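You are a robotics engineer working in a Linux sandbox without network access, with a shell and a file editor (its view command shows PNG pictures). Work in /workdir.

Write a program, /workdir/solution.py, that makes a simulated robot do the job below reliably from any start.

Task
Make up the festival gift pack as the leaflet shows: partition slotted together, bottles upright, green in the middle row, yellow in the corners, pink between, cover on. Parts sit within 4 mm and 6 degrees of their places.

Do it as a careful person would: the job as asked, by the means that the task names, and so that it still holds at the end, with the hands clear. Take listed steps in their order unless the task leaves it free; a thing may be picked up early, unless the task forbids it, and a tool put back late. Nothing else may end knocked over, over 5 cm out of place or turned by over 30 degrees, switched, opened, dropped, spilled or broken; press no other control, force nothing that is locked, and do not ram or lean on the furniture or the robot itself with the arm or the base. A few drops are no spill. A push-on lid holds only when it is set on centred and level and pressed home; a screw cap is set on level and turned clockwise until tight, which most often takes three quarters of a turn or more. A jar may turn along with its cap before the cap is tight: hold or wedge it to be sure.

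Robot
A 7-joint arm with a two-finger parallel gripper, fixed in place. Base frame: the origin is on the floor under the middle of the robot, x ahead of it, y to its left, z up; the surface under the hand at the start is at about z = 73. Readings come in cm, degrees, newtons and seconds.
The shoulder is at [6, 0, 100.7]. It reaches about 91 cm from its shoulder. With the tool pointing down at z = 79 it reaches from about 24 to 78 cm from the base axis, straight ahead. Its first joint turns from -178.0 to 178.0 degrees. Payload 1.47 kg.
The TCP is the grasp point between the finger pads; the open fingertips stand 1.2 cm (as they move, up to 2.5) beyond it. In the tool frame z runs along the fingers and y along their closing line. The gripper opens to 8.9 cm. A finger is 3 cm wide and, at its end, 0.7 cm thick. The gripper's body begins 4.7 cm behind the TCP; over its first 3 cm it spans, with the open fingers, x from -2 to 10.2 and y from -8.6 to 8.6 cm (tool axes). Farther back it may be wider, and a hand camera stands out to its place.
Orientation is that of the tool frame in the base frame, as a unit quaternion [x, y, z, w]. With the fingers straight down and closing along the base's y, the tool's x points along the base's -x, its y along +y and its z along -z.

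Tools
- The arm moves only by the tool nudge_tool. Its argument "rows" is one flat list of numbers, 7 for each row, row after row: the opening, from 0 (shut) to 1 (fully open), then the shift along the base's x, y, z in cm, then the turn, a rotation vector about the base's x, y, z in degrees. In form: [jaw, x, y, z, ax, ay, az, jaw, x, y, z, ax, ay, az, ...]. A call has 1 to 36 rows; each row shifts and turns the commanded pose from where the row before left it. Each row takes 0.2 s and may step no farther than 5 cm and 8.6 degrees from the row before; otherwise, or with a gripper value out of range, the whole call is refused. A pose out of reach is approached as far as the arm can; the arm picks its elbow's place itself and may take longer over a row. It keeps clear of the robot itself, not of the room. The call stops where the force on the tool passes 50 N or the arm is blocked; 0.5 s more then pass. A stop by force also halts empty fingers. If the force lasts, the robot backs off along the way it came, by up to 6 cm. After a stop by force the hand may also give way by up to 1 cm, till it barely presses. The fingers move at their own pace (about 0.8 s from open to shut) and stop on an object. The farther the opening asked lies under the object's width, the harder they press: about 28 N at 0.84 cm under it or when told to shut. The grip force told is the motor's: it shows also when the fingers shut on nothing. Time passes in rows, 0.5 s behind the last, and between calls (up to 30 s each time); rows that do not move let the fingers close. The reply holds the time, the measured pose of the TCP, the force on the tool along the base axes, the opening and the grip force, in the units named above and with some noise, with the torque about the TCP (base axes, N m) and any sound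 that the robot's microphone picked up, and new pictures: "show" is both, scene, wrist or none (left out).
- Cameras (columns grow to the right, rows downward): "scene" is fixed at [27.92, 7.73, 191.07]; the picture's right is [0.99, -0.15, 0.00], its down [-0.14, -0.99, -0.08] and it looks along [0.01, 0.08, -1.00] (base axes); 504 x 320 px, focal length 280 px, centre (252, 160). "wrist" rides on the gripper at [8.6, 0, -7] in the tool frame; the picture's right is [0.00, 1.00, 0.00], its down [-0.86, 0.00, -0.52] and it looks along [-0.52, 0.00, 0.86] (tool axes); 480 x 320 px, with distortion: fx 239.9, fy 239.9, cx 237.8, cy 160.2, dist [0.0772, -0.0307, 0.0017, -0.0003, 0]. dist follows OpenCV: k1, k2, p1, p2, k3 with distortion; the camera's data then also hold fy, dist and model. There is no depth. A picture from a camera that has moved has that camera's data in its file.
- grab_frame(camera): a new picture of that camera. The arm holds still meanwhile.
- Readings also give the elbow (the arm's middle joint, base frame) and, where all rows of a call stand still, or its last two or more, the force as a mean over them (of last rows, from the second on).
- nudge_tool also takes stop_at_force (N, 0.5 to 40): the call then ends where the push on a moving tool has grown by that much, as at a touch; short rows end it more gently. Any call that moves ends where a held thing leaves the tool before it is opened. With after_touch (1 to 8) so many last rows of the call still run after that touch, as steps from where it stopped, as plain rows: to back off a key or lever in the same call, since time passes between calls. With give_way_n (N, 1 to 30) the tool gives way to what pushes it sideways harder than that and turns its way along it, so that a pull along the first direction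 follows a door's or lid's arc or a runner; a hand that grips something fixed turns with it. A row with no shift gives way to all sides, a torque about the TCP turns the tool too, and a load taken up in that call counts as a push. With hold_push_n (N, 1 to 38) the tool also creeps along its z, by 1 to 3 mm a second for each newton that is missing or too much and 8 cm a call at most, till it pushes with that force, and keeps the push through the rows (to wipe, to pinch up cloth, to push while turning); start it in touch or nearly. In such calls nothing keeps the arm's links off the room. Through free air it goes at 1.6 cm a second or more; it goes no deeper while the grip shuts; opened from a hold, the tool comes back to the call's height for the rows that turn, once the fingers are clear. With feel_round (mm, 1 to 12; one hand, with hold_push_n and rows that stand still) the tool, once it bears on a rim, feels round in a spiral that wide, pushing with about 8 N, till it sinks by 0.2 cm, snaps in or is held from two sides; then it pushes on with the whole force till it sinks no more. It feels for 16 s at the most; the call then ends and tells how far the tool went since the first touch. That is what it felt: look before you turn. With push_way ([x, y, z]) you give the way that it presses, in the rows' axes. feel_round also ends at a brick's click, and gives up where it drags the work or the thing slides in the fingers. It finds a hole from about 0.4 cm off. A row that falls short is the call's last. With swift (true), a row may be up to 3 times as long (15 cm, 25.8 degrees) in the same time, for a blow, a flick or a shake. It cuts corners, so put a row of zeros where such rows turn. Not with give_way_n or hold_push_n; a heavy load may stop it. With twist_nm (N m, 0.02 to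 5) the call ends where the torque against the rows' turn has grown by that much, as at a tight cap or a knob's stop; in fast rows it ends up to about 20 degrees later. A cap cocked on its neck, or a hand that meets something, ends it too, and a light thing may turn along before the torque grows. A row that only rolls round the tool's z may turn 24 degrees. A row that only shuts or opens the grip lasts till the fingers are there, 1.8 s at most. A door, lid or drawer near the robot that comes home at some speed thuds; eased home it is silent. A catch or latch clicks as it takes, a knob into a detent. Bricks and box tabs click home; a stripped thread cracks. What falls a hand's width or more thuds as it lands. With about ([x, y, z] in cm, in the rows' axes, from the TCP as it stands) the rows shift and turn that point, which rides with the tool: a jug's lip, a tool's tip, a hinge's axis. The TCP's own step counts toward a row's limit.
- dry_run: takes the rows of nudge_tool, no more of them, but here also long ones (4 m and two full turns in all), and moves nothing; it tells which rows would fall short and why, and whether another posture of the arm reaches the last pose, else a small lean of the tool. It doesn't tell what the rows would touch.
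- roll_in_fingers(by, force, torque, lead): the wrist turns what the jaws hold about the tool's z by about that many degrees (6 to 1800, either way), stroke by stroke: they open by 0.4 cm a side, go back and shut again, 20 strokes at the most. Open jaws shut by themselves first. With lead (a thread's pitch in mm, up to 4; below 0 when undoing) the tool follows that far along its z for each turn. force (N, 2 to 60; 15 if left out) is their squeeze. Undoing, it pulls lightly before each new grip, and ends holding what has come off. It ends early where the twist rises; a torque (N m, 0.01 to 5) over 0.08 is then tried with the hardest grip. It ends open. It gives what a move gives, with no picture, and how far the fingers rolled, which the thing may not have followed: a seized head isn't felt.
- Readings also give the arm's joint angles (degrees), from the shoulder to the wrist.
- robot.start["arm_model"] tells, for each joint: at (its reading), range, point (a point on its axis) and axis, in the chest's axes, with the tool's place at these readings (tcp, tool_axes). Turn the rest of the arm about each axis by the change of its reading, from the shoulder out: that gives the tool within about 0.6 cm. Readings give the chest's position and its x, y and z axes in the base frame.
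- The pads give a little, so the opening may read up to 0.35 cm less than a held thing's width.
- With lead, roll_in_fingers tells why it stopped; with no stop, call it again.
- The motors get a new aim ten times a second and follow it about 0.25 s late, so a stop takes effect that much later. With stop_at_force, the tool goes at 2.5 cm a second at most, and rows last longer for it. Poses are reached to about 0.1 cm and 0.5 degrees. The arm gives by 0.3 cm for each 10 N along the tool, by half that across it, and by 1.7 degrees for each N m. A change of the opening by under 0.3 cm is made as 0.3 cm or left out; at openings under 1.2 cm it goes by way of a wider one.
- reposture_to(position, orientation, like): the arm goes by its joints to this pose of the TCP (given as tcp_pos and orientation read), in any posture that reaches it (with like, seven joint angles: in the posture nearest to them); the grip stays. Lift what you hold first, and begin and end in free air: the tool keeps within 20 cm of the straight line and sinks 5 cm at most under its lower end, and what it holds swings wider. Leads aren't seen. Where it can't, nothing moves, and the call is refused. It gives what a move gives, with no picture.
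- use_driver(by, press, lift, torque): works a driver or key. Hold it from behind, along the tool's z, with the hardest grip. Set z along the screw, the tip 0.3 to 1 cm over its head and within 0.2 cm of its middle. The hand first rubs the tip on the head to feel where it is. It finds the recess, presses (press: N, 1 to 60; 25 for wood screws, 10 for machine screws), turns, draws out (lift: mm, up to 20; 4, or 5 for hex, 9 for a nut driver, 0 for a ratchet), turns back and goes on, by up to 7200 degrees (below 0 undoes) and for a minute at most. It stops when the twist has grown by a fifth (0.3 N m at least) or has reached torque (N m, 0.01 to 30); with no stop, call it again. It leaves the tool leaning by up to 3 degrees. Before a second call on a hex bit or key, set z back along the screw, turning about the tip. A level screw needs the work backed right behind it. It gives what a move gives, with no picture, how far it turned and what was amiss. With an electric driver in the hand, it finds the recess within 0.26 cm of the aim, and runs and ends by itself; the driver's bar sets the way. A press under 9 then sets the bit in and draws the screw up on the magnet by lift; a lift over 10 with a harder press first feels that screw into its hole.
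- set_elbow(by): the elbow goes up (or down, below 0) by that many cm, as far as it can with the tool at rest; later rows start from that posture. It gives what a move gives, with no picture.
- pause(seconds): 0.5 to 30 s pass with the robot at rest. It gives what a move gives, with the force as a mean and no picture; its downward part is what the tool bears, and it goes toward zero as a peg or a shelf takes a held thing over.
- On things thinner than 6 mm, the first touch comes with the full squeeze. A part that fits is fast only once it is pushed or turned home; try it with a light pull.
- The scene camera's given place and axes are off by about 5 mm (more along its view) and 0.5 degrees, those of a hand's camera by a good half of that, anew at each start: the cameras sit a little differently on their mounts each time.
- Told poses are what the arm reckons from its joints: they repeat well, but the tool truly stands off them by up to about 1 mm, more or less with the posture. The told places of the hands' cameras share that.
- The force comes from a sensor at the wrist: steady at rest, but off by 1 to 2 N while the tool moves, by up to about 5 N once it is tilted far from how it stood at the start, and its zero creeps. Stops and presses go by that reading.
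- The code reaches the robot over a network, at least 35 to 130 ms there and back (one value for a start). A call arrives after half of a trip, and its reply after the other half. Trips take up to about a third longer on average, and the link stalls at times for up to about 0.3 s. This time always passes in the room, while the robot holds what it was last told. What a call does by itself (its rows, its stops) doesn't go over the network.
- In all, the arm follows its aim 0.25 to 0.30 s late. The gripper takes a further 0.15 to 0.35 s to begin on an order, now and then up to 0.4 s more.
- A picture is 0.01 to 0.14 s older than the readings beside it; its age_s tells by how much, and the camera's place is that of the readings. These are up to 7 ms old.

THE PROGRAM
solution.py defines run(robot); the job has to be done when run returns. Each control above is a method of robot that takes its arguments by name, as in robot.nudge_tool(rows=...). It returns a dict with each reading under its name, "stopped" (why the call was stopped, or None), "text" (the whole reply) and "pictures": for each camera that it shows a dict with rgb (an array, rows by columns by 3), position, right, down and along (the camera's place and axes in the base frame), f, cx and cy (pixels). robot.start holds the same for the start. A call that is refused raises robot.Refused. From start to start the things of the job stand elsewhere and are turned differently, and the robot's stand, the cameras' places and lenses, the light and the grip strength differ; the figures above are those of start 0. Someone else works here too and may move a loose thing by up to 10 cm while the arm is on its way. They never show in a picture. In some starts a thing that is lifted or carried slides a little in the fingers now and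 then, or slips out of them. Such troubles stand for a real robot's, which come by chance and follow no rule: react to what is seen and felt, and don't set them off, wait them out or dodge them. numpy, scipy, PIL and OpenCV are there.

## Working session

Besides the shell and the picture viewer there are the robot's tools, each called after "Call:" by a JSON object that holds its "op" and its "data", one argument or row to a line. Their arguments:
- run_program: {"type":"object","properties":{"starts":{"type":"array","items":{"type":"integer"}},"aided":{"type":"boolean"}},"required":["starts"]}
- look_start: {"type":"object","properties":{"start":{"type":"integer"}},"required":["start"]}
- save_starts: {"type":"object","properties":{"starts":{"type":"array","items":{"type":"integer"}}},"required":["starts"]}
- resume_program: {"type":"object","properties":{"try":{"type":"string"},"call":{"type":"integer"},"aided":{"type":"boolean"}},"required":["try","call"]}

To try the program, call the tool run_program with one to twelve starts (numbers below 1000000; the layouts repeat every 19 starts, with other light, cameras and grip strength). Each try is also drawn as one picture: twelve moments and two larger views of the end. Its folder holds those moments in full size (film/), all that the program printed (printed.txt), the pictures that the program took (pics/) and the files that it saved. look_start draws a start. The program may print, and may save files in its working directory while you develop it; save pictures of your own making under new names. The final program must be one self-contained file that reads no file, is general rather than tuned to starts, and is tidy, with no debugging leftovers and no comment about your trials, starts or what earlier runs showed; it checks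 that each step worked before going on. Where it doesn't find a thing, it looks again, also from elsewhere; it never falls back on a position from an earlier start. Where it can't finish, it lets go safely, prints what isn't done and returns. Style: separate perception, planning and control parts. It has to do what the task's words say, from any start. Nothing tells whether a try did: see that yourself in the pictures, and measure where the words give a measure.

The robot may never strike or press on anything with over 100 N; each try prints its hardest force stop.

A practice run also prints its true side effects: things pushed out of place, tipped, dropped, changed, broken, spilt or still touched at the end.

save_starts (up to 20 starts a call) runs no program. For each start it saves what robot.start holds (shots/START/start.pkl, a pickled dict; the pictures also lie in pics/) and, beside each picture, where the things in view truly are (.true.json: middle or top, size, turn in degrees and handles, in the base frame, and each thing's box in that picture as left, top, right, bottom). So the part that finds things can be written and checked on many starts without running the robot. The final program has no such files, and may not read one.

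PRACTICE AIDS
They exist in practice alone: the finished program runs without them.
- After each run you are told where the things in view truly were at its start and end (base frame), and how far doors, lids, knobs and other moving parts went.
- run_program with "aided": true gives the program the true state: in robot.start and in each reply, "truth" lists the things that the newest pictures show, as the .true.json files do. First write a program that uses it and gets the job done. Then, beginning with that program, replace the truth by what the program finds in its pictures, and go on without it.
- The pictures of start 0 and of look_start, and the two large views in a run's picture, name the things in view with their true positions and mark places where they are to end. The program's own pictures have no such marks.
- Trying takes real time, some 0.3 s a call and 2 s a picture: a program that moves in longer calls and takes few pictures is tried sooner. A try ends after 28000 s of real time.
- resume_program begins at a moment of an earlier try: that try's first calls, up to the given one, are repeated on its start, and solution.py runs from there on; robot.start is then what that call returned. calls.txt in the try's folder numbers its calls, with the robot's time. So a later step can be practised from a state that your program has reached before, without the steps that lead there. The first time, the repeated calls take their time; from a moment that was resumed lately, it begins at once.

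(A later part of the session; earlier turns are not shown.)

```bash
cd /workdir; ./lg2.sh 063_start85 0 30 '.' 220; python show.py 063_start85 1-23 4 0.65; sed -n 1,330p src/b_see.py
```

```text
#15 calibrated [0. 0. 0. 0. 0. 0.] sup 0.00 n 25
#17 base sup 0.37 n 105
#18 base sup 0.01 n 47
#19 base sup 0.39 n 102
#20 base sup 0.01 n 58
#21 base sup 0.06 n 50
#22 base sup 0.01 n 43
#23 base sup 0.44 n 104
#23 base sup 0.49 n 123
# =============================================================================
# Perception: the wrist camera
# =============================================================================
def tool_pose(reply):
    return frame(reply['tcp_pos'], turn=Rotation.from_quat(reply['orientation']))


def camera_axes(picture):
    return Rotation.from_matrix(np.column_stack([picture[k] for k in ('right', 'down', 'along')]))


def past_bottles(eye, points, bottles):
    """Which lines of sight miss all of the bottles."""
    depths = np.linspace(0, BOTTLE_HEIGHT, 14)
    radii = np.interp(depths, *BOTTLE_PROFILE) + 0.2
    rays = points - eye
    clear = np.ones(len(points), bool)
    for bottle in bottles:
        axis = transform(bottle, np.outer(-depths, [0, 0, 1]))
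        share = (axis[:, 2, None] - eye[2]) / np.minimum(rays[:, 2], -0.01)
        miss = np.linalg.norm(eye[:2] + share[..., None] * rays[:, :2] - axis[:, None, :2], axis=2)
        clear &= ~((miss < radii[:, None]) & (share > 0) & (share < 1.02)).any(0)
    return clear


def past_ribbon(eye, points, cover):
    """Which lines of sight miss the ribbon and the knob on the cover's top."""
    eye, points = transform(inverse(cover), eye), transform(inverse(cover), points)
    hits = np.abs(eye[:2] + (points - eye)[:, :2] * eye[2] / np.maximum(eye[2] - points[:, 2:], 0.01))
    return (hits.min(1) > RIBBON_HALF_WIDTH + 0.15) & (np.hypot(*hits.T) > KNOB_RADIUS + 1.0)


class Camera:
    """The wrist camera: its lens, its seat on the hand and its colour balance."""

    def __init__(self, reply):
        picture = reply['pictures']['wrist']
        self.height, self.width = picture['rgb'].shape[:2]
        self.focal = np.array([picture['f'], picture.get('fy', picture['f'])], float)
        self.centre = np.array([picture['cx'], picture['cy']], float) - 0.5
        self.distortion = np.array(picture.get('dist', np.zeros(5)), float)
        self.told_mount = inverse(tool_pose(reply)) @ frame(picture['position'], turn=camera_axes(picture))
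        self.correction = np.zeros(6)
        self.gain = np.ones(3)
        self.balance([picture['rgb']])

    @property
    def mount(self):
        return self.told_mount @ small_move(self.correction)

    def balance(self, images):
        """Sets the gains so that the room's greys come out as an even 0.5."""
        pixels = np.vstack([cv2.blur(image, (5, 5))[::4, ::4].reshape(-1, 3) for image in images]).astype(float)
        pixels = pixels[pixels.sum(1) >= np.median(pixels.sum(1))] + 1
        tint = np.log(pixels / pixels.mean(1, keepdims=True))
        off_grey = np.abs(tint - np.median(tint, 0)).sum(1)
        self.gain = 0.5 / np.median(pixels[off_grey <= np.median(off_grey)], 0)

    def pixels(self, points):
        """Where points, given in the camera's frame, fall in the picture."""
        depth = np.maximum(points[..., 2], 1e-3)
        x, y = np.clip(points[..., 0] / depth, -1.4, 1.4), np.clip(points[..., 1] / depth, -1.1, 1.1)
        k1, k2, p1, p2, k3 = self.distortion
        r2 = x * x + y * y
        radial = 1 + r2 * (k1 + r2 * (k2 + r2 * k3))
        bent = np.stack([x * radial + 2 * p1 * x * y + p2 * (r2 + 2 * x * x),
                         y * radial + p1 * (r2 + 2 * y * y) + 2 * p2 * x * y], -1)
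        return bent * self.focal + self.centre


class View:
    """One wrist picture with the pose that it was taken from."""

    def __init__(self, camera, reply):
        picture = reply['pictures']['wrist']
        self.camera = camera
        self.raw = picture['rgb']
        self.gap = reply['finger_gap']
        self.tool = frame(reply['tcp_pos'], turn=camera_axes(picture) * rotation_of(camera.told_mount).inv())
        self.bottles = []       # poses of the bottles that may be in the line of sight
        self.cover = None       # pose of the cover, if the view goes through it

    @property
    def rgb(self):
        return (self.raw * self.camera.gain).astype(np.float32)

    @property
    def eye(self):
        return self.tool @ self.camera.mount

    def project(self, points):
        return self.camera.pixels(transform(inverse(self.eye), points))

    def rays(self, pixels):
        """The lines of sight through pixels, in the base's axes."""
        camera = self.camera
        bent = (pixels - camera.centre) / camera.focal
        flat = cv2.undistortPoints(bent.reshape(-1, 1, 2), np.eye(3), camera.distortion)
        return np.insert(flat.reshape(pixels.shape), 2, 1, axis=-1) @ self.eye[:3, :3].T

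    def clear_pixels(self):
        """The mask of the pixels that show the room and not the fingers."""
        mask = np.zeros(self.raw.shape[:2], np.uint8)
        mask[2:-2, 2:-2] = 1
        inner = self.gap / 2 - 0.15
        tip = np.interp(self.gap, [4.0, FULL_GAP], [FINGERTIP, 1.2]) + 0.15
        to_camera = inverse(self.camera.mount)
        for side in (1, -1):
            for levels in (((tip, 1.1), (tip - 3.5, 1.7)), ((tip - 3.5, 1.9), (-5.0, 4.5))):
                corners = [(x, side * y, z) for z, thick in levels for x in (-1.7, 1.7) for y in (inner, inner + thick)]
                hull = cv2.convexHull(self.camera.pixels(transform(to_camera, corners)).astype(np.int32))
                cv2.fillConvexPoly(mask, hull, 0)
        return mask

    def sees(self, points):
        """Which points are in the picture and hidden by nothing that is known."""
        uv = self.project(points)
        seen = map_coordinates(self.clear_pixels(), [uv[:, 1], uv[:, 0]], order=0) > 0
        seen &= past_bottles(self.eye[:3, 3], points, self.bottles)
        if self.cover is not None:
            seen &= past_ribbon(self.eye[:3, 3], points, self.cover)
        return seen

    def plan(self, plane, half, step):
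        """The picture laid out on a plane's x-y rectangle, and the mask of what it covers."""
        xs, ys = (np.arange(-round(h / step), round(h / step) + 1) * step for h in half)
        grid = np.stack([*np.meshgrid(xs, ys), np.zeros((len(ys), len(xs)))], -1)
        u, v = np.moveaxis(self.project(transform(plane, grid)).astype(np.float32), -1, 0)
        image = cv2.remap(self.rgb, u, v, cv2.INTER_LINEAR, borderMode=cv2.BORDER_REPLICATE)
        return image, cv2.remap(self.clear_pixels(), u, v, cv2.INTER_NEAREST) > 0

    def footprint(self, z):
        """A level plane and half sizes that take in most of what the picture shows at a height."""
        eye = self.eye
        height = eye[2, 3] - z
        rays = np.array([[x, y, 1] for x in (-1, 1) for y in (-0.67, 0.67)]) @ eye[:3, :3].T
        plane = frame((*eye[:2, 3], z), yaw_of(self.tool))
        corners = (rays * height / np.maximum(-rays[:, 2:], 0.6)) @ plane[:3, :3]
        low, high = corners.min(0)[:2], corners.max(0)[:2]
        return plane @ frame((*(low + high) / 2, 0)), (high - low) / 2


# =============================================================================
# Perception: fitting a part's outline to the edges in the pictures
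# =============================================================================
def brightness(rgb):
    return rgb.mean(-1)


def goldness(rgb):
    return rgb[..., 1] - rgb[..., 2]


def yellowness(rgb):
    return (rgb[..., 0] + rgb[..., 1]) / 2 - rgb[..., 2]


@dataclass
class Edges:
    """Points on a part's outline, with the outward normal and the tangent at each."""
    points: np.ndarray
    normals: np.ndarray
    tangents: np.ndarray

    @staticmethod
    def level(rows):
        points, normals = (np.array(column, float) for column in zip(*rows))
        return Edges(points, normals, np.cross(normals, [0, 0, 1]))

    def only(self, chosen):
        return Edges(self.points[chosen], self.normals[chosen], self.tangents[chosen])


@dataclass
class BaseShape:
    """Both outlines of the gold lip, as far as the packed bottles leave them in sight."""
    bottles: list

    @staticmethod
    def feature(rgb):
        return goldness(rgb)

    def edges(self, eye):
        rows = []
        for side in range(4):
            out, along = unit(90 * side), unit(90 * side + 90)
            half, length = LIP_HALF[side % 2], LIP_HALF[1 - side % 2]
            section = LIP_SECTION + [half, 0]
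            slopes = (section[:, 0] - eye @ out) / (eye[2] - section[:, 1])
            for (reach, z), sign in ((section[slopes.argmax()], 1), (section[slopes.argmin()], -1)):
                for t in np.arange(-length + 0.7, length - 0.6, 0.5):
                    at_rib = side % 2 == 0 and abs(abs(t) - PITCH / 2) < 1.3
                    if not (at_rib and sign < 0):
                        rows.append((out * reach + along * t + [0, 0, z], out * sign))
        edges = Edges.level(rows)
        return edges.only(past_bottles(eye, edges.points, self.bottles))


class CoverShape:
    """The ribbon's cross on the cover's top."""

    @staticmethod
    def feature(rgb):
        return yellowness(rgb)

    @staticmethod
    def edges(eye):
        rows = []
        for arm in range(4):
            out, across = unit(90 * arm), unit(90 * arm + 90)
            for t in np.arange(3.0, COVER_HALF[arm % 2] - 0.4, 0.4):
                rows += [(out * t + across * side * RIBBON_HALF_WIDTH, across * side) for side in (1, -1)]
            if eye @ out < COVER_HALF[arm % 2] - 1.0:
                rows += [(out * COVER_HALF[arm % 2] + across * t, out) for t in (-0.6, -0.2, 0.2, 0.6)]
        return Edges.level(rows)


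@dataclass
class StripShape:
    """The bright upper edge of a strip."""
    kind: str

    @staticmethod
    def feature(rgb):
        return brightness(rgb)

    def edges(self, eye):
        rows = []
        for start, end in STRIP_TOPS[self.kind]:
            for x in np.arange(start + 0.3, end - 0.2, 0.4):
                rows += [((x, side * STRIP_THICKNESS / 2, 0), (0, side, 0)) for side in (1, -1)]
            for y in (-0.05, 0, 0.05):
                rows += [((start, y, 0), (-1, 0, 0)), ((end, y, 0), (1, 0, 0))]
        return Edges.level(rows)


@dataclass
class CapShape:
    """The rim of a cap's top, or those of several caps."""
    centres: tuple = ((0, 0, 0),)

    @staticmethod
    def feature(rgb):
        return rgb

    def edges(self, eye):
        return Edges.level([(centre + CAP_RADIUS * unit(angle) - [0, 0, CAP_ROUNDING], unit(angle))
                            for centre in self.centres for angle in range(0, 360, 6)])


@dataclass
class Trace:
    """Where a picture shows the edges that a pose predicts."""
    view: View
    sought: Edges               # in the part's frame
    found: Edges
    pixels: np.ndarray
    across: np.ndarray          # unit normals in the picture

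    def errors(self, pose):
        return ((self.view.project(transform(pose, self.found.points)) - self.pixels) * self.across).sum(1)


def sample(image, uv):
    """A grey or colour image's values between its pixels."""
    if image.ndim == 3:
        return np.stack([sample(channel, uv) for channel in np.moveaxis(image, -1, 0)], -1)
    return map_coordinates(image, [uv[..., 1], uv[..., 0]], order=1, mode='nearest')


def trace(view, shape, pose, reach):
    """Seeks, within reach of each outline point, where the shape's feature falls off or its own colour ends."""
    eye = view.eye[:3, 3]
    edges = shape.edges(transform(inverse(pose), eye))
    edges = edges.only(view.sees(transform(pose, edges.points)))
    points = edges.points
    if not len(points):
        return Trace(view, edges, edges, np.zeros((0, 2)), np.zeros((0, 2)))
    uv, ahead, outside = (view.project(transform(pose, points + 0.05 * d)) for d in (0, edges.tangents, edges.normals))
    across = (ahead - uv)[:, ::-1] * [1, -1]
    across *= np.sign(((outside - uv) * across).sum(1))[:, None] / (np.linalg.norm(across, axis=1)[:, None] + 1e-9)
    limit = np.maximum(1.5, reach * view.camera.focal[0] / np.linalg.norm(transform(pose, points) - eye, axis=1))
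    steps = np.arange(-limit.max() - 2.5, limit.max() + 2.6, 0.25)
    line = uv[:, None] + steps[None, :, None] * across[:, None]
    feature = shape.feature(view.rgb)
    beside = across[:, None, ::-1] * [0.7, -0.7]
    profile = np.mean([sample(feature, line + k * beside) for k in (-1, 0, 1)], 0)
    if profile.ndim == 3:
        inside = profile[:, :4].mean(1, keepdims=True)
        change = np.linalg.norm(profile - inside, axis=2) / (np.linalg.norm(inside, axis=2) + 0.05)
        profile = -0.5 * np.tanh(change / 0.5)
    fall = -4 * gaussian_filter1d(profile, 2.5, axis=1, order=1)
    best = np.where(np.abs(steps) <= limit[:, None], fall, -1).argmax(1)
    before, peak, after = (fall[np.arange(len(best)), best + k] for k in (-1, 0, 1))
    found = (peak > 0.008) & (peak >= before) & (peak >= after)
    offset = steps[best] + 0.125 * (before - after) / np.minimum(before - 2 * peak + after, -1e-9)
    return Trace(view, edges, edges.only(found), (uv + offset[:, None] * across)[found], across[found])


@dataclass
class Fit:
    """A fitted pose and how well the pictures bear it out."""
    pose: np.ndarray
    support: float              # the share of the outline in sight that lies on an edge, in x or y, whichever is worse
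    matches: int
    doubt: np.ndarray           # the standard error of each of the six coordinates

    def holds(self, support=0.55, matches=25):
        return self.support > support and self.matches > matches


def fit(views, shape, pose, slack, reaches=(0.6, 0.3, 0.15)):
    """Moves a pose onto the edges; slack tells how free each of its own six coordinates is."""
    slack = np.array(slack, float)
    free = slack > 0
    move = np.zeros(6)

    def moved(values):
        move[free] = values
        return pose @ small_move(move)

    def errors(values):
        return np.hstack([t.errors(moved(values)) for t in traces] + [0.3 * values / slack[free]])

    values = np.zeros(free.sum())
    for reach in reaches:
        traces = [trace(view, shape, moved(values), reach) for view in views]
        result = least_squares(errors, values, loss='cauchy', f_scale=max(0.5, 2.5 * reach), x_scale=slack[free])
        values = result.x
    matched = np.vstack([t.found.normals for t in traces])[np.abs(result.fun[:-len(values)]) < 0.9, :2]
```

View /workdir/v/a.png

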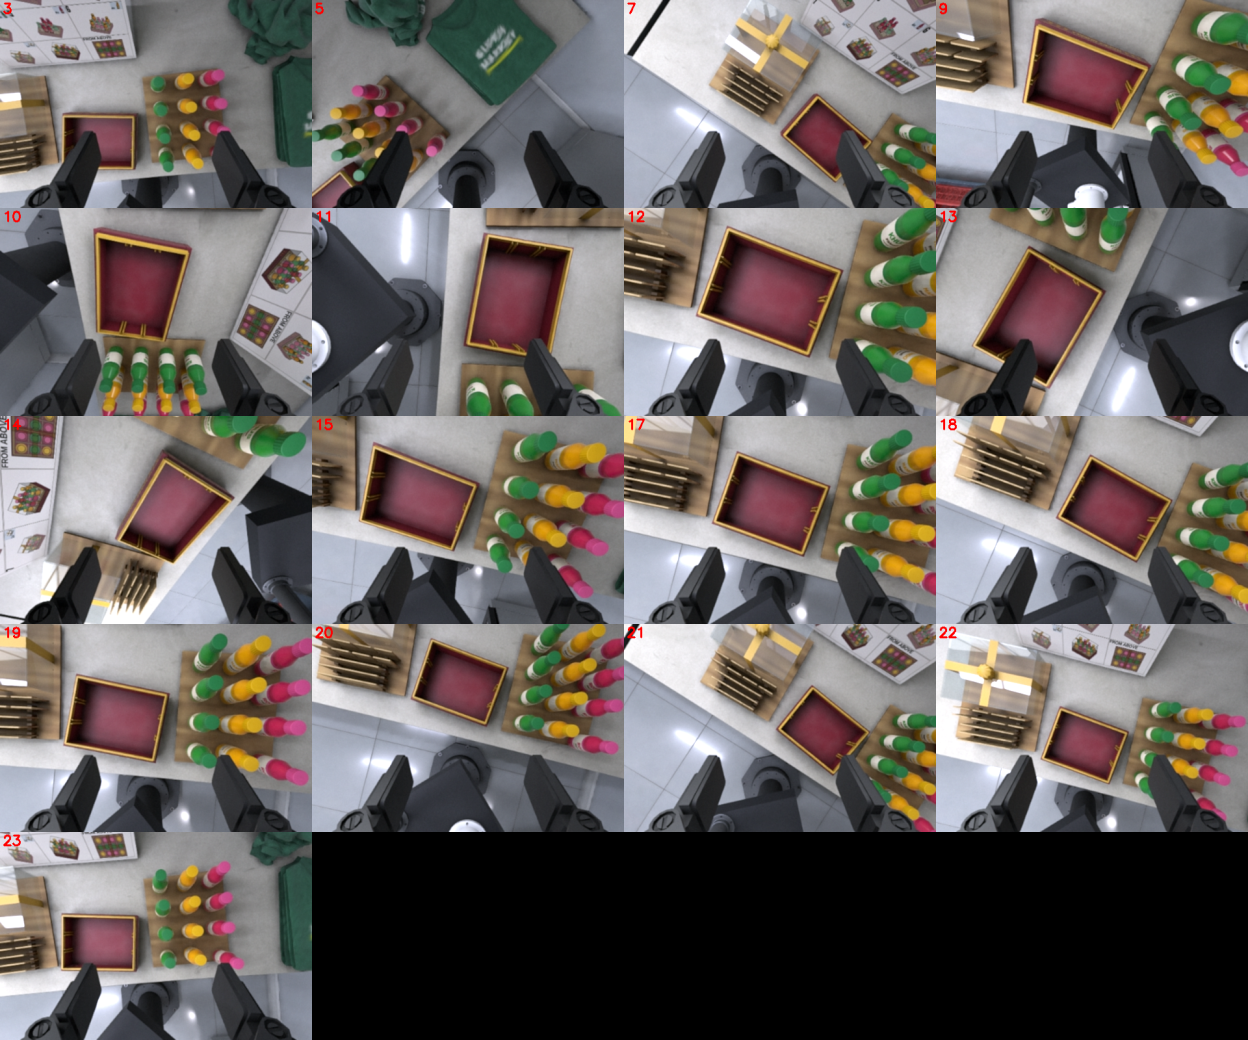

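```bash
cd /workdir && wc -l src/*.py && cat L.py && sed -n 1,330p src/b_see.py
```

```text
   172 src/a_head.py
    72 src/b_bottle.py
   548 src/b_see.py
   207 src/b_stray.py
   548 src/c_plan.py
  1046 src/d_ctl.py
     8 src/x_bot.py
    18 src/x_cov.py
     8 src/x_exp.py
    16 src/x_res.py
    34 src/y_drop.py
    38 src/z_dev.py
  2715 total
import pickle,re,numpy as np,cv2
import per as P
from per import *
from dbg import overlay
from sheet import sheet
np.set_printoptions(suppress=True,linewidth=200,precision=2)
import glob
def load(d): return pickle.load(open(d+'/start.pkl','rb')),[c for f in sorted(glob.glob(d+'/calls[0-9]*.pkl')) for c in pickle.load(open(f,'rb'))]
class Run:
    def __init__(s,name):
        s.d='/workdir/runs/'+name; s.start,s.calls=load(s.d); s.log=open(s.d+'/log.txt').read().split('\n')
        s.cam=Camera(s.start); s.pics=[k+1 for k,c in enumerate(s.calls) if 'wrist' in c[2].get('pictures',{})]
        s.cam.balance([s.view(k).raw for k in s.pics[:3]])
        for l in s.log:
            if 'calibrated' in l: s.cam.correction=np.array(re.search(r'\[(.*?)\]',l).group(1).split(),float)
    def r(s,k): return s.calls[k-1][2]
    def view(s,k): return View(s.cam,s.r(k))
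    def at(s,word): return [int(l.split()[0][1:]) for l in s.log if l.startswith('#') and (l.split(' ',1)[1]+' ').startswith(word+' ')]
    def truth(s,k,name=''): return [t for t in s.r(k).get('truth',[]) if name in t['name']]
# =============================================================================
# Perception: the wrist camera
# =============================================================================
def tool_pose(reply):
    return frame(reply['tcp_pos'], turn=Rotation.from_quat(reply['orientation']))


def camera_axes(picture):
    return Rotation.from_matrix(np.column_stack([picture[k] for k in ('right', 'down', 'along')]))


def past_bottles(eye, points, bottles):
    """Which lines of sight miss all of the bottles."""
    depths = np.linspace(0, BOTTLE_HEIGHT, 14)
    radii = np.interp(depths, *BOTTLE_PROFILE) + 0.2
    rays = points - eye
    clear = np.ones(len(points), bool)
    for bottle in bottles:
        axis = transform(bottle, np.outer(-depths, [0, 0, 1]))
        share = (axis[:, 2, None] - eye[2]) / np.minimum(rays[:, 2], -0.01)
        miss = np.linalg.norm(eye[:2] + share[..., None] * rays[:, :2] - axis[:, None, :2], axis=2)
        clear &= ~((miss < radii[:, None]) & (share > 0) & (share < 1.02)).any(0)
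    return clear


def past_ribbon(eye, points, cover):
    """Which lines of sight miss the ribbon and the knob on the cover's top."""
    eye, points = transform(inverse(cover), eye), transform(inverse(cover), points)
    hits = np.abs(eye[:2] + (points - eye)[:, :2] * eye[2] / np.maximum(eye[2] - points[:, 2:], 0.01))
    return (hits.min(1) > RIBBON_HALF_WIDTH + 0.15) & (np.hypot(*hits.T) > KNOB_RADIUS + 1.0)


class Camera:
    """The wrist camera: its lens, its seat on the hand and its colour balance."""

    def __init__(self, reply):
        picture = reply['pictures']['wrist']
        self.height, self.width = picture['rgb'].shape[:2]
        self.focal = np.array([picture['f'], picture.get('fy', picture['f'])], float)
        self.centre = np.array([picture['cx'], picture['cy']], float) - 0.5
        self.distortion = np.array(picture.get('dist', np.zeros(5)), float)
        self.told_mount = inverse(tool_pose(reply)) @ frame(picture['position'], turn=camera_axes(picture))
        self.correction = np.zeros(6)
        self.gain = np.ones(3)
        self.balance([picture['rgb']])

    @property
    def mount(self):
        return self.told_mount @ small_move(self.correction)

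    def balance(self, images):
        """Sets the gains so that the room's greys come out as an even 0.5."""
        pixels = np.vstack([cv2.blur(image, (5, 5))[::4, ::4].reshape(-1, 3) for image in images]).astype(float)
        pixels = pixels[pixels.sum(1) >= np.median(pixels.sum(1))] + 1
        tint = np.log(pixels / pixels.mean(1, keepdims=True))
        off_grey = np.abs(tint - np.median(tint, 0)).sum(1)
        self.gain = 0.5 / np.median(pixels[off_grey <= np.median(off_grey)], 0)

    def pixels(self, points):
        """Where points, given in the camera's frame, fall in the picture."""
        depth = np.maximum(points[..., 2], 1e-3)
        x, y = np.clip(points[..., 0] / depth, -1.4, 1.4), np.clip(points[..., 1] / depth, -1.1, 1.1)
        k1, k2, p1, p2, k3 = self.distortion
        r2 = x * x + y * y
        radial = 1 + r2 * (k1 + r2 * (k2 + r2 * k3))
        bent = np.stack([x * radial + 2 * p1 * x * y + p2 * (r2 + 2 * x * x),
                         y * radial + p1 * (r2 + 2 * y * y) + 2 * p2 * x * y], -1)
        return bent * self.focal + self.centre


class View:
    """One wrist picture with the pose that it was taken from."""

    def __init__(self, camera, reply):
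        picture = reply['pictures']['wrist']
        self.camera = camera
        self.raw = picture['rgb']
        self.gap = reply['finger_gap']
        self.tool = frame(reply['tcp_pos'], turn=camera_axes(picture) * rotation_of(camera.told_mount).inv())
        self.bottles = []       # poses of the bottles that may be in the line of sight
        self.cover = None       # pose of the cover, if the view goes through it

    @property
    def rgb(self):
        return (self.raw * self.camera.gain).astype(np.float32)

    @property
    def eye(self):
        return self.tool @ self.camera.mount

    def project(self, points):
        return self.camera.pixels(transform(inverse(self.eye), points))

    def rays(self, pixels):
        """The lines of sight through pixels, in the base's axes."""
        camera = self.camera
        bent = (pixels - camera.centre) / camera.focal
        flat = cv2.undistortPoints(bent.reshape(-1, 1, 2), np.eye(3), camera.distortion)
        return np.insert(flat.reshape(pixels.shape), 2, 1, axis=-1) @ self.eye[:3, :3].T

    def clear_pixels(self):
        """The mask of the pixels that show the room and not the fingers."""
        mask = np.zeros(self.raw.shape[:2], np.uint8)
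        mask[2:-2, 2:-2] = 1
        inner = self.gap / 2 - 0.15
        tip = np.interp(self.gap, [4.0, FULL_GAP], [FINGERTIP, 1.2]) + 0.15
        to_camera = inverse(self.camera.mount)
        for side in (1, -1):
            for levels in (((tip, 1.1), (tip - 3.5, 1.7)), ((tip - 3.5, 1.9), (-5.0, 4.5))):
                corners = [(x, side * y, z) for z, thick in levels for x in (-1.7, 1.7) for y in (inner, inner + thick)]
                hull = cv2.convexHull(self.camera.pixels(transform(to_camera, corners)).astype(np.int32))
                cv2.fillConvexPoly(mask, hull, 0)
        return mask

    def sees(self, points):
        """Which points are in the picture and hidden by nothing that is known."""
        uv = self.project(points)
        seen = map_coordinates(self.clear_pixels(), [uv[:, 1], uv[:, 0]], order=0) > 0
        seen &= past_bottles(self.eye[:3, 3], points, self.bottles)
        if self.cover is not None:
            seen &= past_ribbon(self.eye[:3, 3], points, self.cover)
        return seen

    def plan(self, plane, half, step):
        """The picture laid out on a plane's x-y rectangle, and the mask of what it covers."""
        xs, ys = (np.arange(-round(h / step), round(h / step) + 1) * step for h in half)
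        grid = np.stack([*np.meshgrid(xs, ys), np.zeros((len(ys), len(xs)))], -1)
        u, v = np.moveaxis(self.project(transform(plane, grid)).astype(np.float32), -1, 0)
        image = cv2.remap(self.rgb, u, v, cv2.INTER_LINEAR, borderMode=cv2.BORDER_REPLICATE)
        return image, cv2.remap(self.clear_pixels(), u, v, cv2.INTER_NEAREST) > 0

    def footprint(self, z):
        """A level plane and half sizes that take in most of what the picture shows at a height."""
        eye = self.eye
        height = eye[2, 3] - z
        rays = np.array([[x, y, 1] for x in (-1, 1) for y in (-0.67, 0.67)]) @ eye[:3, :3].T
        plane = frame((*eye[:2, 3], z), yaw_of(self.tool))
        corners = (rays * height / np.maximum(-rays[:, 2:], 0.6)) @ plane[:3, :3]
        low, high = corners.min(0)[:2], corners.max(0)[:2]
        return plane @ frame((*(low + high) / 2, 0)), (high - low) / 2


# =============================================================================
# Perception: fitting a part's outline to the edges in the pictures
# =============================================================================
def brightness(rgb):
    return rgb.mean(-1)


def goldness(rgb):
    return rgb[..., 1] - rgb[..., 2]


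def yellowness(rgb):
    return (rgb[..., 0] + rgb[..., 1]) / 2 - rgb[..., 2]


@dataclass
class Edges:
    """Points on a part's outline, with the outward normal and the tangent at each."""
    points: np.ndarray
    normals: np.ndarray
    tangents: np.ndarray

    @staticmethod
    def level(rows):
        points, normals = (np.array(column, float) for column in zip(*rows))
        return Edges(points, normals, np.cross(normals, [0, 0, 1]))

    def only(self, chosen):
        return Edges(self.points[chosen], self.normals[chosen], self.tangents[chosen])


@dataclass
class BaseShape:
    """Both outlines of the gold lip, as far as the packed bottles leave them in sight."""
    bottles: list

    @staticmethod
    def feature(rgb):
        return goldness(rgb)

    def edges(self, eye):
        rows = []
        for side in range(4):
            out, along = unit(90 * side), unit(90 * side + 90)
            half, length = LIP_HALF[side % 2], LIP_HALF[1 - side % 2]
            section = LIP_SECTION + [half, 0]
            slopes = (section[:, 0] - eye @ out) / (eye[2] - section[:, 1])
            for (reach, z), sign in ((section[slopes.argmax()], 1), (section[slopes.argmin()], -1)):
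                for t in np.arange(-length + 0.7, length - 0.6, 0.5):
                    at_rib = side % 2 == 0 and abs(abs(t) - PITCH / 2) < 1.3
                    if not (at_rib and sign < 0):
                        rows.append((out * reach + along * t + [0, 0, z], out * sign))
        edges = Edges.level(rows)
        return edges.only(past_bottles(eye, edges.points, self.bottles))


class CoverShape:
    """The ribbon's cross on the cover's top."""

    @staticmethod
    def feature(rgb):
        return yellowness(rgb)

    @staticmethod
    def edges(eye):
        rows = []
        for arm in range(4):
            out, across = unit(90 * arm), unit(90 * arm + 90)
            for t in np.arange(3.0, COVER_HALF[arm % 2] - 0.4, 0.4):
                rows += [(out * t + across * side * RIBBON_HALF_WIDTH, across * side) for side in (1, -1)]
            if eye @ out < COVER_HALF[arm % 2] - 1.0:
                rows += [(out * COVER_HALF[arm % 2] + across * t, out) for t in (-0.6, -0.2, 0.2, 0.6)]
        return Edges.level(rows)


@dataclass
class StripShape:
    """The bright upper edge of a strip."""
    kind: str

    @staticmethod
    def feature(rgb):
        return brightness(rgb)

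    def edges(self, eye):
        rows = []
        for start, end in STRIP_TOPS[self.kind]:
            for x in np.arange(start + 0.3, end - 0.2, 0.4):
                rows += [((x, side * STRIP_THICKNESS / 2, 0), (0, side, 0)) for side in (1, -1)]
            for y in (-0.05, 0, 0.05):
                rows += [((start, y, 0), (-1, 0, 0)), ((end, y, 0), (1, 0, 0))]
        return Edges.level(rows)


@dataclass
class CapShape:
    """The rim of a cap's top, or those of several caps."""
    centres: tuple = ((0, 0, 0),)

    @staticmethod
    def feature(rgb):
        return rgb

    def edges(self, eye):
        return Edges.level([(centre + CAP_RADIUS * unit(angle) - [0, 0, CAP_ROUNDING], unit(angle))
                            for centre in self.centres for angle in range(0, 360, 6)])


@dataclass
class Trace:
    """Where a picture shows the edges that a pose predicts."""
    view: View
    sought: Edges               # in the part's frame
    found: Edges
    pixels: np.ndarray
    across: np.ndarray          # unit normals in the picture

    def errors(self, pose):
        return ((self.view.project(transform(pose, self.found.points)) - self.pixels) * self.across).sum(1)


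def sample(image, uv):
    """A grey or colour image's values between its pixels."""
    if image.ndim == 3:
        return np.stack([sample(channel, uv) for channel in np.moveaxis(image, -1, 0)], -1)
    return map_coordinates(image, [uv[..., 1], uv[..., 0]], order=1, mode='nearest')


def trace(view, shape, pose, reach):
    """Seeks, within reach of each outline point, where the shape's feature falls off or its own colour ends."""
    eye = view.eye[:3, 3]
    edges = shape.edges(transform(inverse(pose), eye))
    edges = edges.only(view.sees(transform(pose, edges.points)))
    points = edges.points
    if not len(points):
        return Trace(view, edges, edges, np.zeros((0, 2)), np.zeros((0, 2)))
    uv, ahead, outside = (view.project(transform(pose, points + 0.05 * d)) for d in (0, edges.tangents, edges.normals))
    across = (ahead - uv)[:, ::-1] * [1, -1]
    across *= np.sign(((outside - uv) * across).sum(1))[:, None] / (np.linalg.norm(across, axis=1)[:, None] + 1e-9)
    limit = np.maximum(1.5, reach * view.camera.focal[0] / np.linalg.norm(transform(pose, points) - eye, axis=1))
    steps = np.arange(-limit.max() - 2.5, limit.max() + 2.6, 0.25)
    line = uv[:, None] + steps[None, :, None] * across[:, None]
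    feature = shape.feature(view.rgb)
    beside = across[:, None, ::-1] * [0.7, -0.7]
    profile = np.mean([sample(feature, line + k * beside) for k in (-1, 0, 1)], 0)
    if profile.ndim == 3:
        inside = profile[:, :4].mean(1, keepdims=True)
        change = np.linalg.norm(profile - inside, axis=2) / (np.linalg.norm(inside, axis=2) + 0.05)
        profile = -0.5 * np.tanh(change / 0.5)
    fall = -4 * gaussian_filter1d(profile, 2.5, axis=1, order=1)
    best = np.where(np.abs(steps) <= limit[:, None], fall, -1).argmax(1)
    before, peak, after = (fall[np.arange(len(best)), best + k] for k in (-1, 0, 1))
    found = (peak > 0.008) & (peak >= before) & (peak >= after)
    offset = steps[best] + 0.125 * (before - after) / np.minimum(before - 2 * peak + after, -1e-9)
    return Trace(view, edges, edges.only(found), (uv + offset[:, None] * across)[found], across[found])


@dataclass
class Fit:
    """A fitted pose and how well the pictures bear it out."""
    pose: np.ndarray
    support: float              # the share of the outline in sight that lies on an edge, in x or y, whichever is worse
    matches: int
    doubt: np.ndarray           # the standard error of each of the six coordinates

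    def holds(self, support=0.55, matches=25):
        return self.support > support and self.matches > matches


def fit(views, shape, pose, slack, reaches=(0.6, 0.3, 0.15)):
    """Moves a pose onto the edges; slack tells how free each of its own six coordinates is."""
    slack = np.array(slack, float)
    free = slack > 0
    move = np.zeros(6)

    def moved(values):
        move[free] = values
        return pose @ small_move(move)

    def errors(values):
        return np.hstack([t.errors(moved(values)) for t in traces] + [0.3 * values / slack[free]])

    values = np.zeros(free.sum())
    for reach in reaches:
        traces = [trace(view, shape, moved(values), reach) for view in views]
        result = least_squares(errors, values, loss='cauchy', f_scale=max(0.5, 2.5 * reach), x_scale=slack[free])
        values = result.x
    matched = np.vstack([t.found.normals for t in traces])[np.abs(result.fun[:-len(values)]) < 0.9, :2]
```

```bash
cd /workdir && sed -n 330,760p src/b_see.py
```

```text
    matched = np.vstack([t.found.normals for t in traces])[np.abs(result.fun[:-len(values)]) < 0.9, :2]
    sought = np.vstack([t.sought.normals for t in traces])[:, :2]
    support = ((matched ** 2).sum(0) + 1) / ((sought ** 2).sum(0) + 1)
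    doubt = np.zeros(6)
    doubt[free] = 0.5 * np.sqrt(np.diag(np.linalg.inv(result.jac.T @ result.jac + np.diag(0.25 / slack[free] ** 2))))
    return Fit(moved(values), support[free[:2]].min(), len(matched), doubt)


def calibrate(camera, views, base):
    """Finds the camera's true seat, and the base's pose, from views all round the empty base."""
    shape = BaseShape([])

    def apply(values):
        camera.correction = values[:6]
        return base @ frame(values[6:9], values[9])

    def errors(values):
        pose = apply(values)
        return np.hstack([t.errors(pose) for t in traces] + [0.75 * values[:6]])

    values = np.r_[camera.correction, np.zeros(4)]
    own = [fit([view], shape, base, (1, 1, 1, 0.5, 0.5, 2), (1.0, 0.5, 0.25)) for view in views]
    traces = [trace(view, shape, f.pose, 0.15) for view, f in zip(views, own) if f.support > 0.5]
    for scale in (3.0, 0.5):
        values = least_squares(errors, values, loss='cauchy', f_scale=scale).x
    return fit(views, shape, apply(values), (1, 1, 1, 0, 0, 2), (0.15,))


# =============================================================================
# Perception: finding the parts
# =============================================================================
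def top_hat(image, size):
    """What stands out as narrower than size pixels."""
    kernel = cv2.getStructuringElement(cv2.MORPH_ELLIPSE, (int(size) | 1, int(size) | 1))
    return cv2.morphologyEx(image, cv2.MORPH_TOPHAT, kernel)


def stencil(pattern, radius, step, yaw):
    """A matched filter, turned by yaw, for a pattern that gives (weight, region) pairs over x and y."""
    ticks = np.arange(-round(radius / step), round(radius / step) + 1) * step
    u, v = np.meshgrid(ticks, ticks)
    c, s = unit(yaw)[:2]
    return sum(weight * region / region.sum() for weight, region in pattern(c * u + s * v, c * v - s * u))


def match(image, plane, step, pattern, radius, yaws, count=1, spacing=3.0):
    """The best places of a pattern in a plan, as (score, pose), best first."""
    scores = np.array([cv2.filter2D(image, -1, stencil(pattern, radius, step, yaw), borderType=cv2.BORDER_CONSTANT)
                       for yaw in yaws])
    best, turn = scores.max(0), scores.argmax(0)
    return [(score, plane @ frame((x, y, 0), yaws[turn[row, column]]))
            for score, x, y, row, column in peaks(best, step, count, spacing)]


def peaks(score, step, count, spacing):
    """The highest points of a score map, as (score, x, y, row, column)."""
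    score, found = score.astype(np.float32), []
    for _ in range(count):
        _, value, _, (column, row) = cv2.minMaxLoc(score)
        found.append((value, (column - score.shape[1] // 2) * step, (row - score.shape[0] // 2) * step, row, column))
        cv2.circle(score, (column, row), round(spacing / step), -1.0, -1)
    return found


def lip_pattern(x, y):
    outside = np.maximum(np.abs(x) - LIP_HALF[0], np.abs(y) - LIP_HALF[1]) - 0.3
    return [(1, np.abs(outside) < 0.35), (-1, np.abs(np.abs(outside) - 1.1) < 0.3)]


def ribbon_pattern(x, y):
    x, y = np.abs(x), np.abs(y)
    off = np.minimum(x, y)
    within = (x < COVER_HALF[0]) & (y < COVER_HALF[1])
    beyond = ~within & (x < COVER_HALF[0] + 2.5) & (y < COVER_HALF[1] + 2.5) & (off < RIBBON_HALF_WIDTH)
    return [(1, within & (off < RIBBON_HALF_WIDTH)), (-0.8, within & (off > 1.4) & (off < 2.4)), (-0.2, beyond)]


def rack_pattern(x, y):
    off = np.abs(wrap(y, STRIP_SPACING))
    within = (np.abs(x) < 7.5) & (np.abs(y) < 2.5 * STRIP_SPACING)
    return [(1, within & (off < 0.25)), (-1, within & (off > 0.55))]


def strip_pattern(kind):
    end = STRIP_TOPS[kind][-1][1]

    def pattern(x, y):
        on_top = np.any([(x > low) & (x < high) for low, high in STRIP_TOPS[kind]], 0)
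        on_line = np.abs(y) < STRIP_THICKNESS / 2
        beside = on_top & (np.abs(np.abs(y) - 0.5) < 0.15)
        past = [(-0.6, on_line & (side * x > end + 0.3) & (side * x < end + 2.0)) for side in (1, -1)]
        return [(1, on_line & on_top), (-1, beside)] + past
    return pattern


def find_base(view, z, yaw=0.0, bottles=()):
    """The base anywhere in a view, its lip at about height z and its ends nearest to yaw, or None."""
    step = 0.3
    plane, half = view.footprint(z)
    image, known = view.plan(plane, half, step)
    red, green, blue = np.moveaxis(cv2.GaussianBlur(image, (0, 0), 1.0), -1, 0)
    maroon = cv2.dilate(((red > 1.35 * green) & (blue > 0.85 * green)).astype(np.uint8), np.ones((7, 7), np.uint8))
    lip = np.clip(top_hat(goldness(image), 1.6 / step) / 0.12, 0, 1) * maroon * known
    for score, pose in match(lip, plane, step, lip_pattern, 15.0, np.arange(0, 180, 3.0), count=2):
        if score > 0.12:
            guess = nearest_way_round(pose, yaw)
            found = fit([view], BaseShape(bottles), guess, (1, 1, 0.5, 0, 0, 3), (0.8, 0.4, 0.15))
            if found.holds(matches=50) and found.doubt[:2].max() < 0.05:
                return found
    return None


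def find_cover(view, z):
    """The cover anywhere in a view, its top at about height z, or None."""
    step = 0.3
    plane, half = view.footprint(z)
    image, known = view.plan(plane, half, step)
    ribbon = np.clip(top_hat(goldness(image), 4.0 / step) / 0.15, 0, 1) * known
    for score, pose in match(ribbon, plane, step, ribbon_pattern, 14.5, np.arange(0, 180, 3.0), count=2):
        if score > 0.25:
            fits = [fit([view], CoverShape, pose @ frame(yaw=turn), (1, 1, 0.5, 0, 0, 3), (0.8, 0.4, 0.15))
                    for turn in (0, 90)]
            found = max(fits, key=lambda f: f.support)
            if found.holds(0.65, 70):
                return found
    return None


def strip_ridges(image, known, step):
    """How much each point of a plan looks like the narrow tan edge of a strip."""
    red, green, blue = np.moveaxis(cv2.GaussianBlur(image, (0, 0), 0.1 / step), -1, 0)
    tan = (red > 1.12 * blue) & (green > 1.03 * blue) & (red > green) & (red < 1.5 * green)
    grey = (red < 1.1 * blue) & (red > 0.25)
    light = brightness(image) * np.where(grey, 0.5, 1).astype(np.float32)
    return np.clip(top_hat(light, 0.9 / step) / 0.12, 0, 1) * tan * known


def find_rack(view, z):
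    """The pose of the middle of the row of strips in a view, as (score, pose), or None."""
    step = 0.2
    plane, half = view.footprint(z)
    ridges = strip_ridges(*view.plan(plane, half, step), step)
    (score, pose), = match(ridges, plane, step, rack_pattern, 9.6, np.arange(0, 180, 3.0))
    return (score, pose) if score > 0.5 else None


def find_strips(view, near, half, turn):
    """The standing strips round a pose, turned from it by up to turn, as (kind, pose)."""
    step = 0.1
    ridges = strip_ridges(*view.plan(near, np.add(half, 12.5), step), step)
    yaws = np.arange(-turn, turn + 0.1, 1.5)
    guesses = [(score, kind, pose) for kind in STRIP_TOPS
               for score, pose in match(ridges, near, step, strip_pattern(kind), 12.5, yaws, count=12, spacing=1.5)]
    strips = []
    for score, kind, pose in sorted(guesses, key=lambda guess: -guess[0]):
        offsets = [transform(inverse(other), pose[:3, 3]) for _, other in strips]
        if score > 0.3 and not any(abs(y) < 0.9 and abs(x) < 15 for x, y, _ in offsets):
            strips.append((kind, pose))
    return strips


def colour_masks(rgb):
    """Where an image has each of the bottles' colours, in the order of COLOURS."""
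    red, green, blue = np.moveaxis(rgb, -1, 0)
    return np.array([(green > 1.2 * red) & (green > 1.1 * blue),
                     (red > 1.3 * green) & (blue > 1.1 * green),
                     (green > 1.85 * blue) & (red > green) & (red < 1.5 * green)]) & (rgb.max(-1) > 0.12)


def cap_scores(view, plane, half, step):
    """For each point of a plan, how well a plain disc of a cap's size fits there: a map for each colour."""
    image, known = view.plan(plane, half, step)
    image = cv2.GaussianBlur(image, (0, 0), 0.08 / step)
    size = round(1.4 / step) | 1
    middle = cv2.blur(image, (size, size))
    level = np.linalg.norm(middle, axis=-1) + 0.05

    def difference(offset):
        shift = np.float32([[1, 0, -offset[0] / step], [0, 1, -offset[1] / step]])
        there = cv2.warpAffine(image, shift, known.shape[::-1], borderMode=cv2.BORDER_REPLICATE)
        return np.linalg.norm(there - middle, axis=-1) / level

    def evidence(out):
        inside, outside = difference(out * (CAP_RADIUS - 0.42)), difference(out * (CAP_RADIUS + 0.33))
        return np.clip(outside / 0.15, 0, 1) - np.clip(inside / 0.2 - 0.4, 0, 1)

    whole = cv2.erode(known.astype(np.uint8), np.ones((2 * size, 2 * size), np.uint8))
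    return np.mean([evidence(unit(angle)) for angle in range(0, 360, 20)], 0) * whole * colour_masks(middle)


def find_caps(views, plane, half):
    """The caps near a plane's height, as (colour, Fit). Of several views, at least two have to show each."""
    step = 0.15
    maps = [cap_scores(view, plane, half, step) for view in views]
    slack = (1, 1, 0.5 if len(views) > 1 else 0, 0, 0, 0)
    caps = []
    for colour, scores in zip(COLOURS, zip(*maps)):
        widened = [(cv2.dilate(score, np.ones((5, 5), np.uint8)) + score) / 2 for score in scores]
        for score, x, y, _, _ in peaks(np.sort(widened, 0)[-2:].min(0), step, 8, 2.5):
            if score > 0.6:
                found = fit(views, CapShape(), plane @ frame((x, y, 0)), slack, (0.3, 0.15))
                if found.holds():
                    caps.append((colour, found))
    return caps


def fit_cap(views, guess):
    """The best fit of one cap, from starts all round a guess."""
    starts = [guess] + [shifted(guess, 0.5 * unit(angle)) for angle in range(0, 360, 60)]
    return max((fit(views, CapShape(), start, (0.5, 0.5, 0.5, 0, 0, 0), (0.4, 0.2, 0.1)) for start in starts),
               key=lambda found: found.support)


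def colour_at(view, pose):
    """Which of the bottles' colours a view shows at a pose, or None."""
    masks = colour_masks(view.plan(pose, (0.6, 0.6), 0.15)[0].mean((0, 1)))
    return COLOURS[masks.argmax()] if masks.any() else None
```

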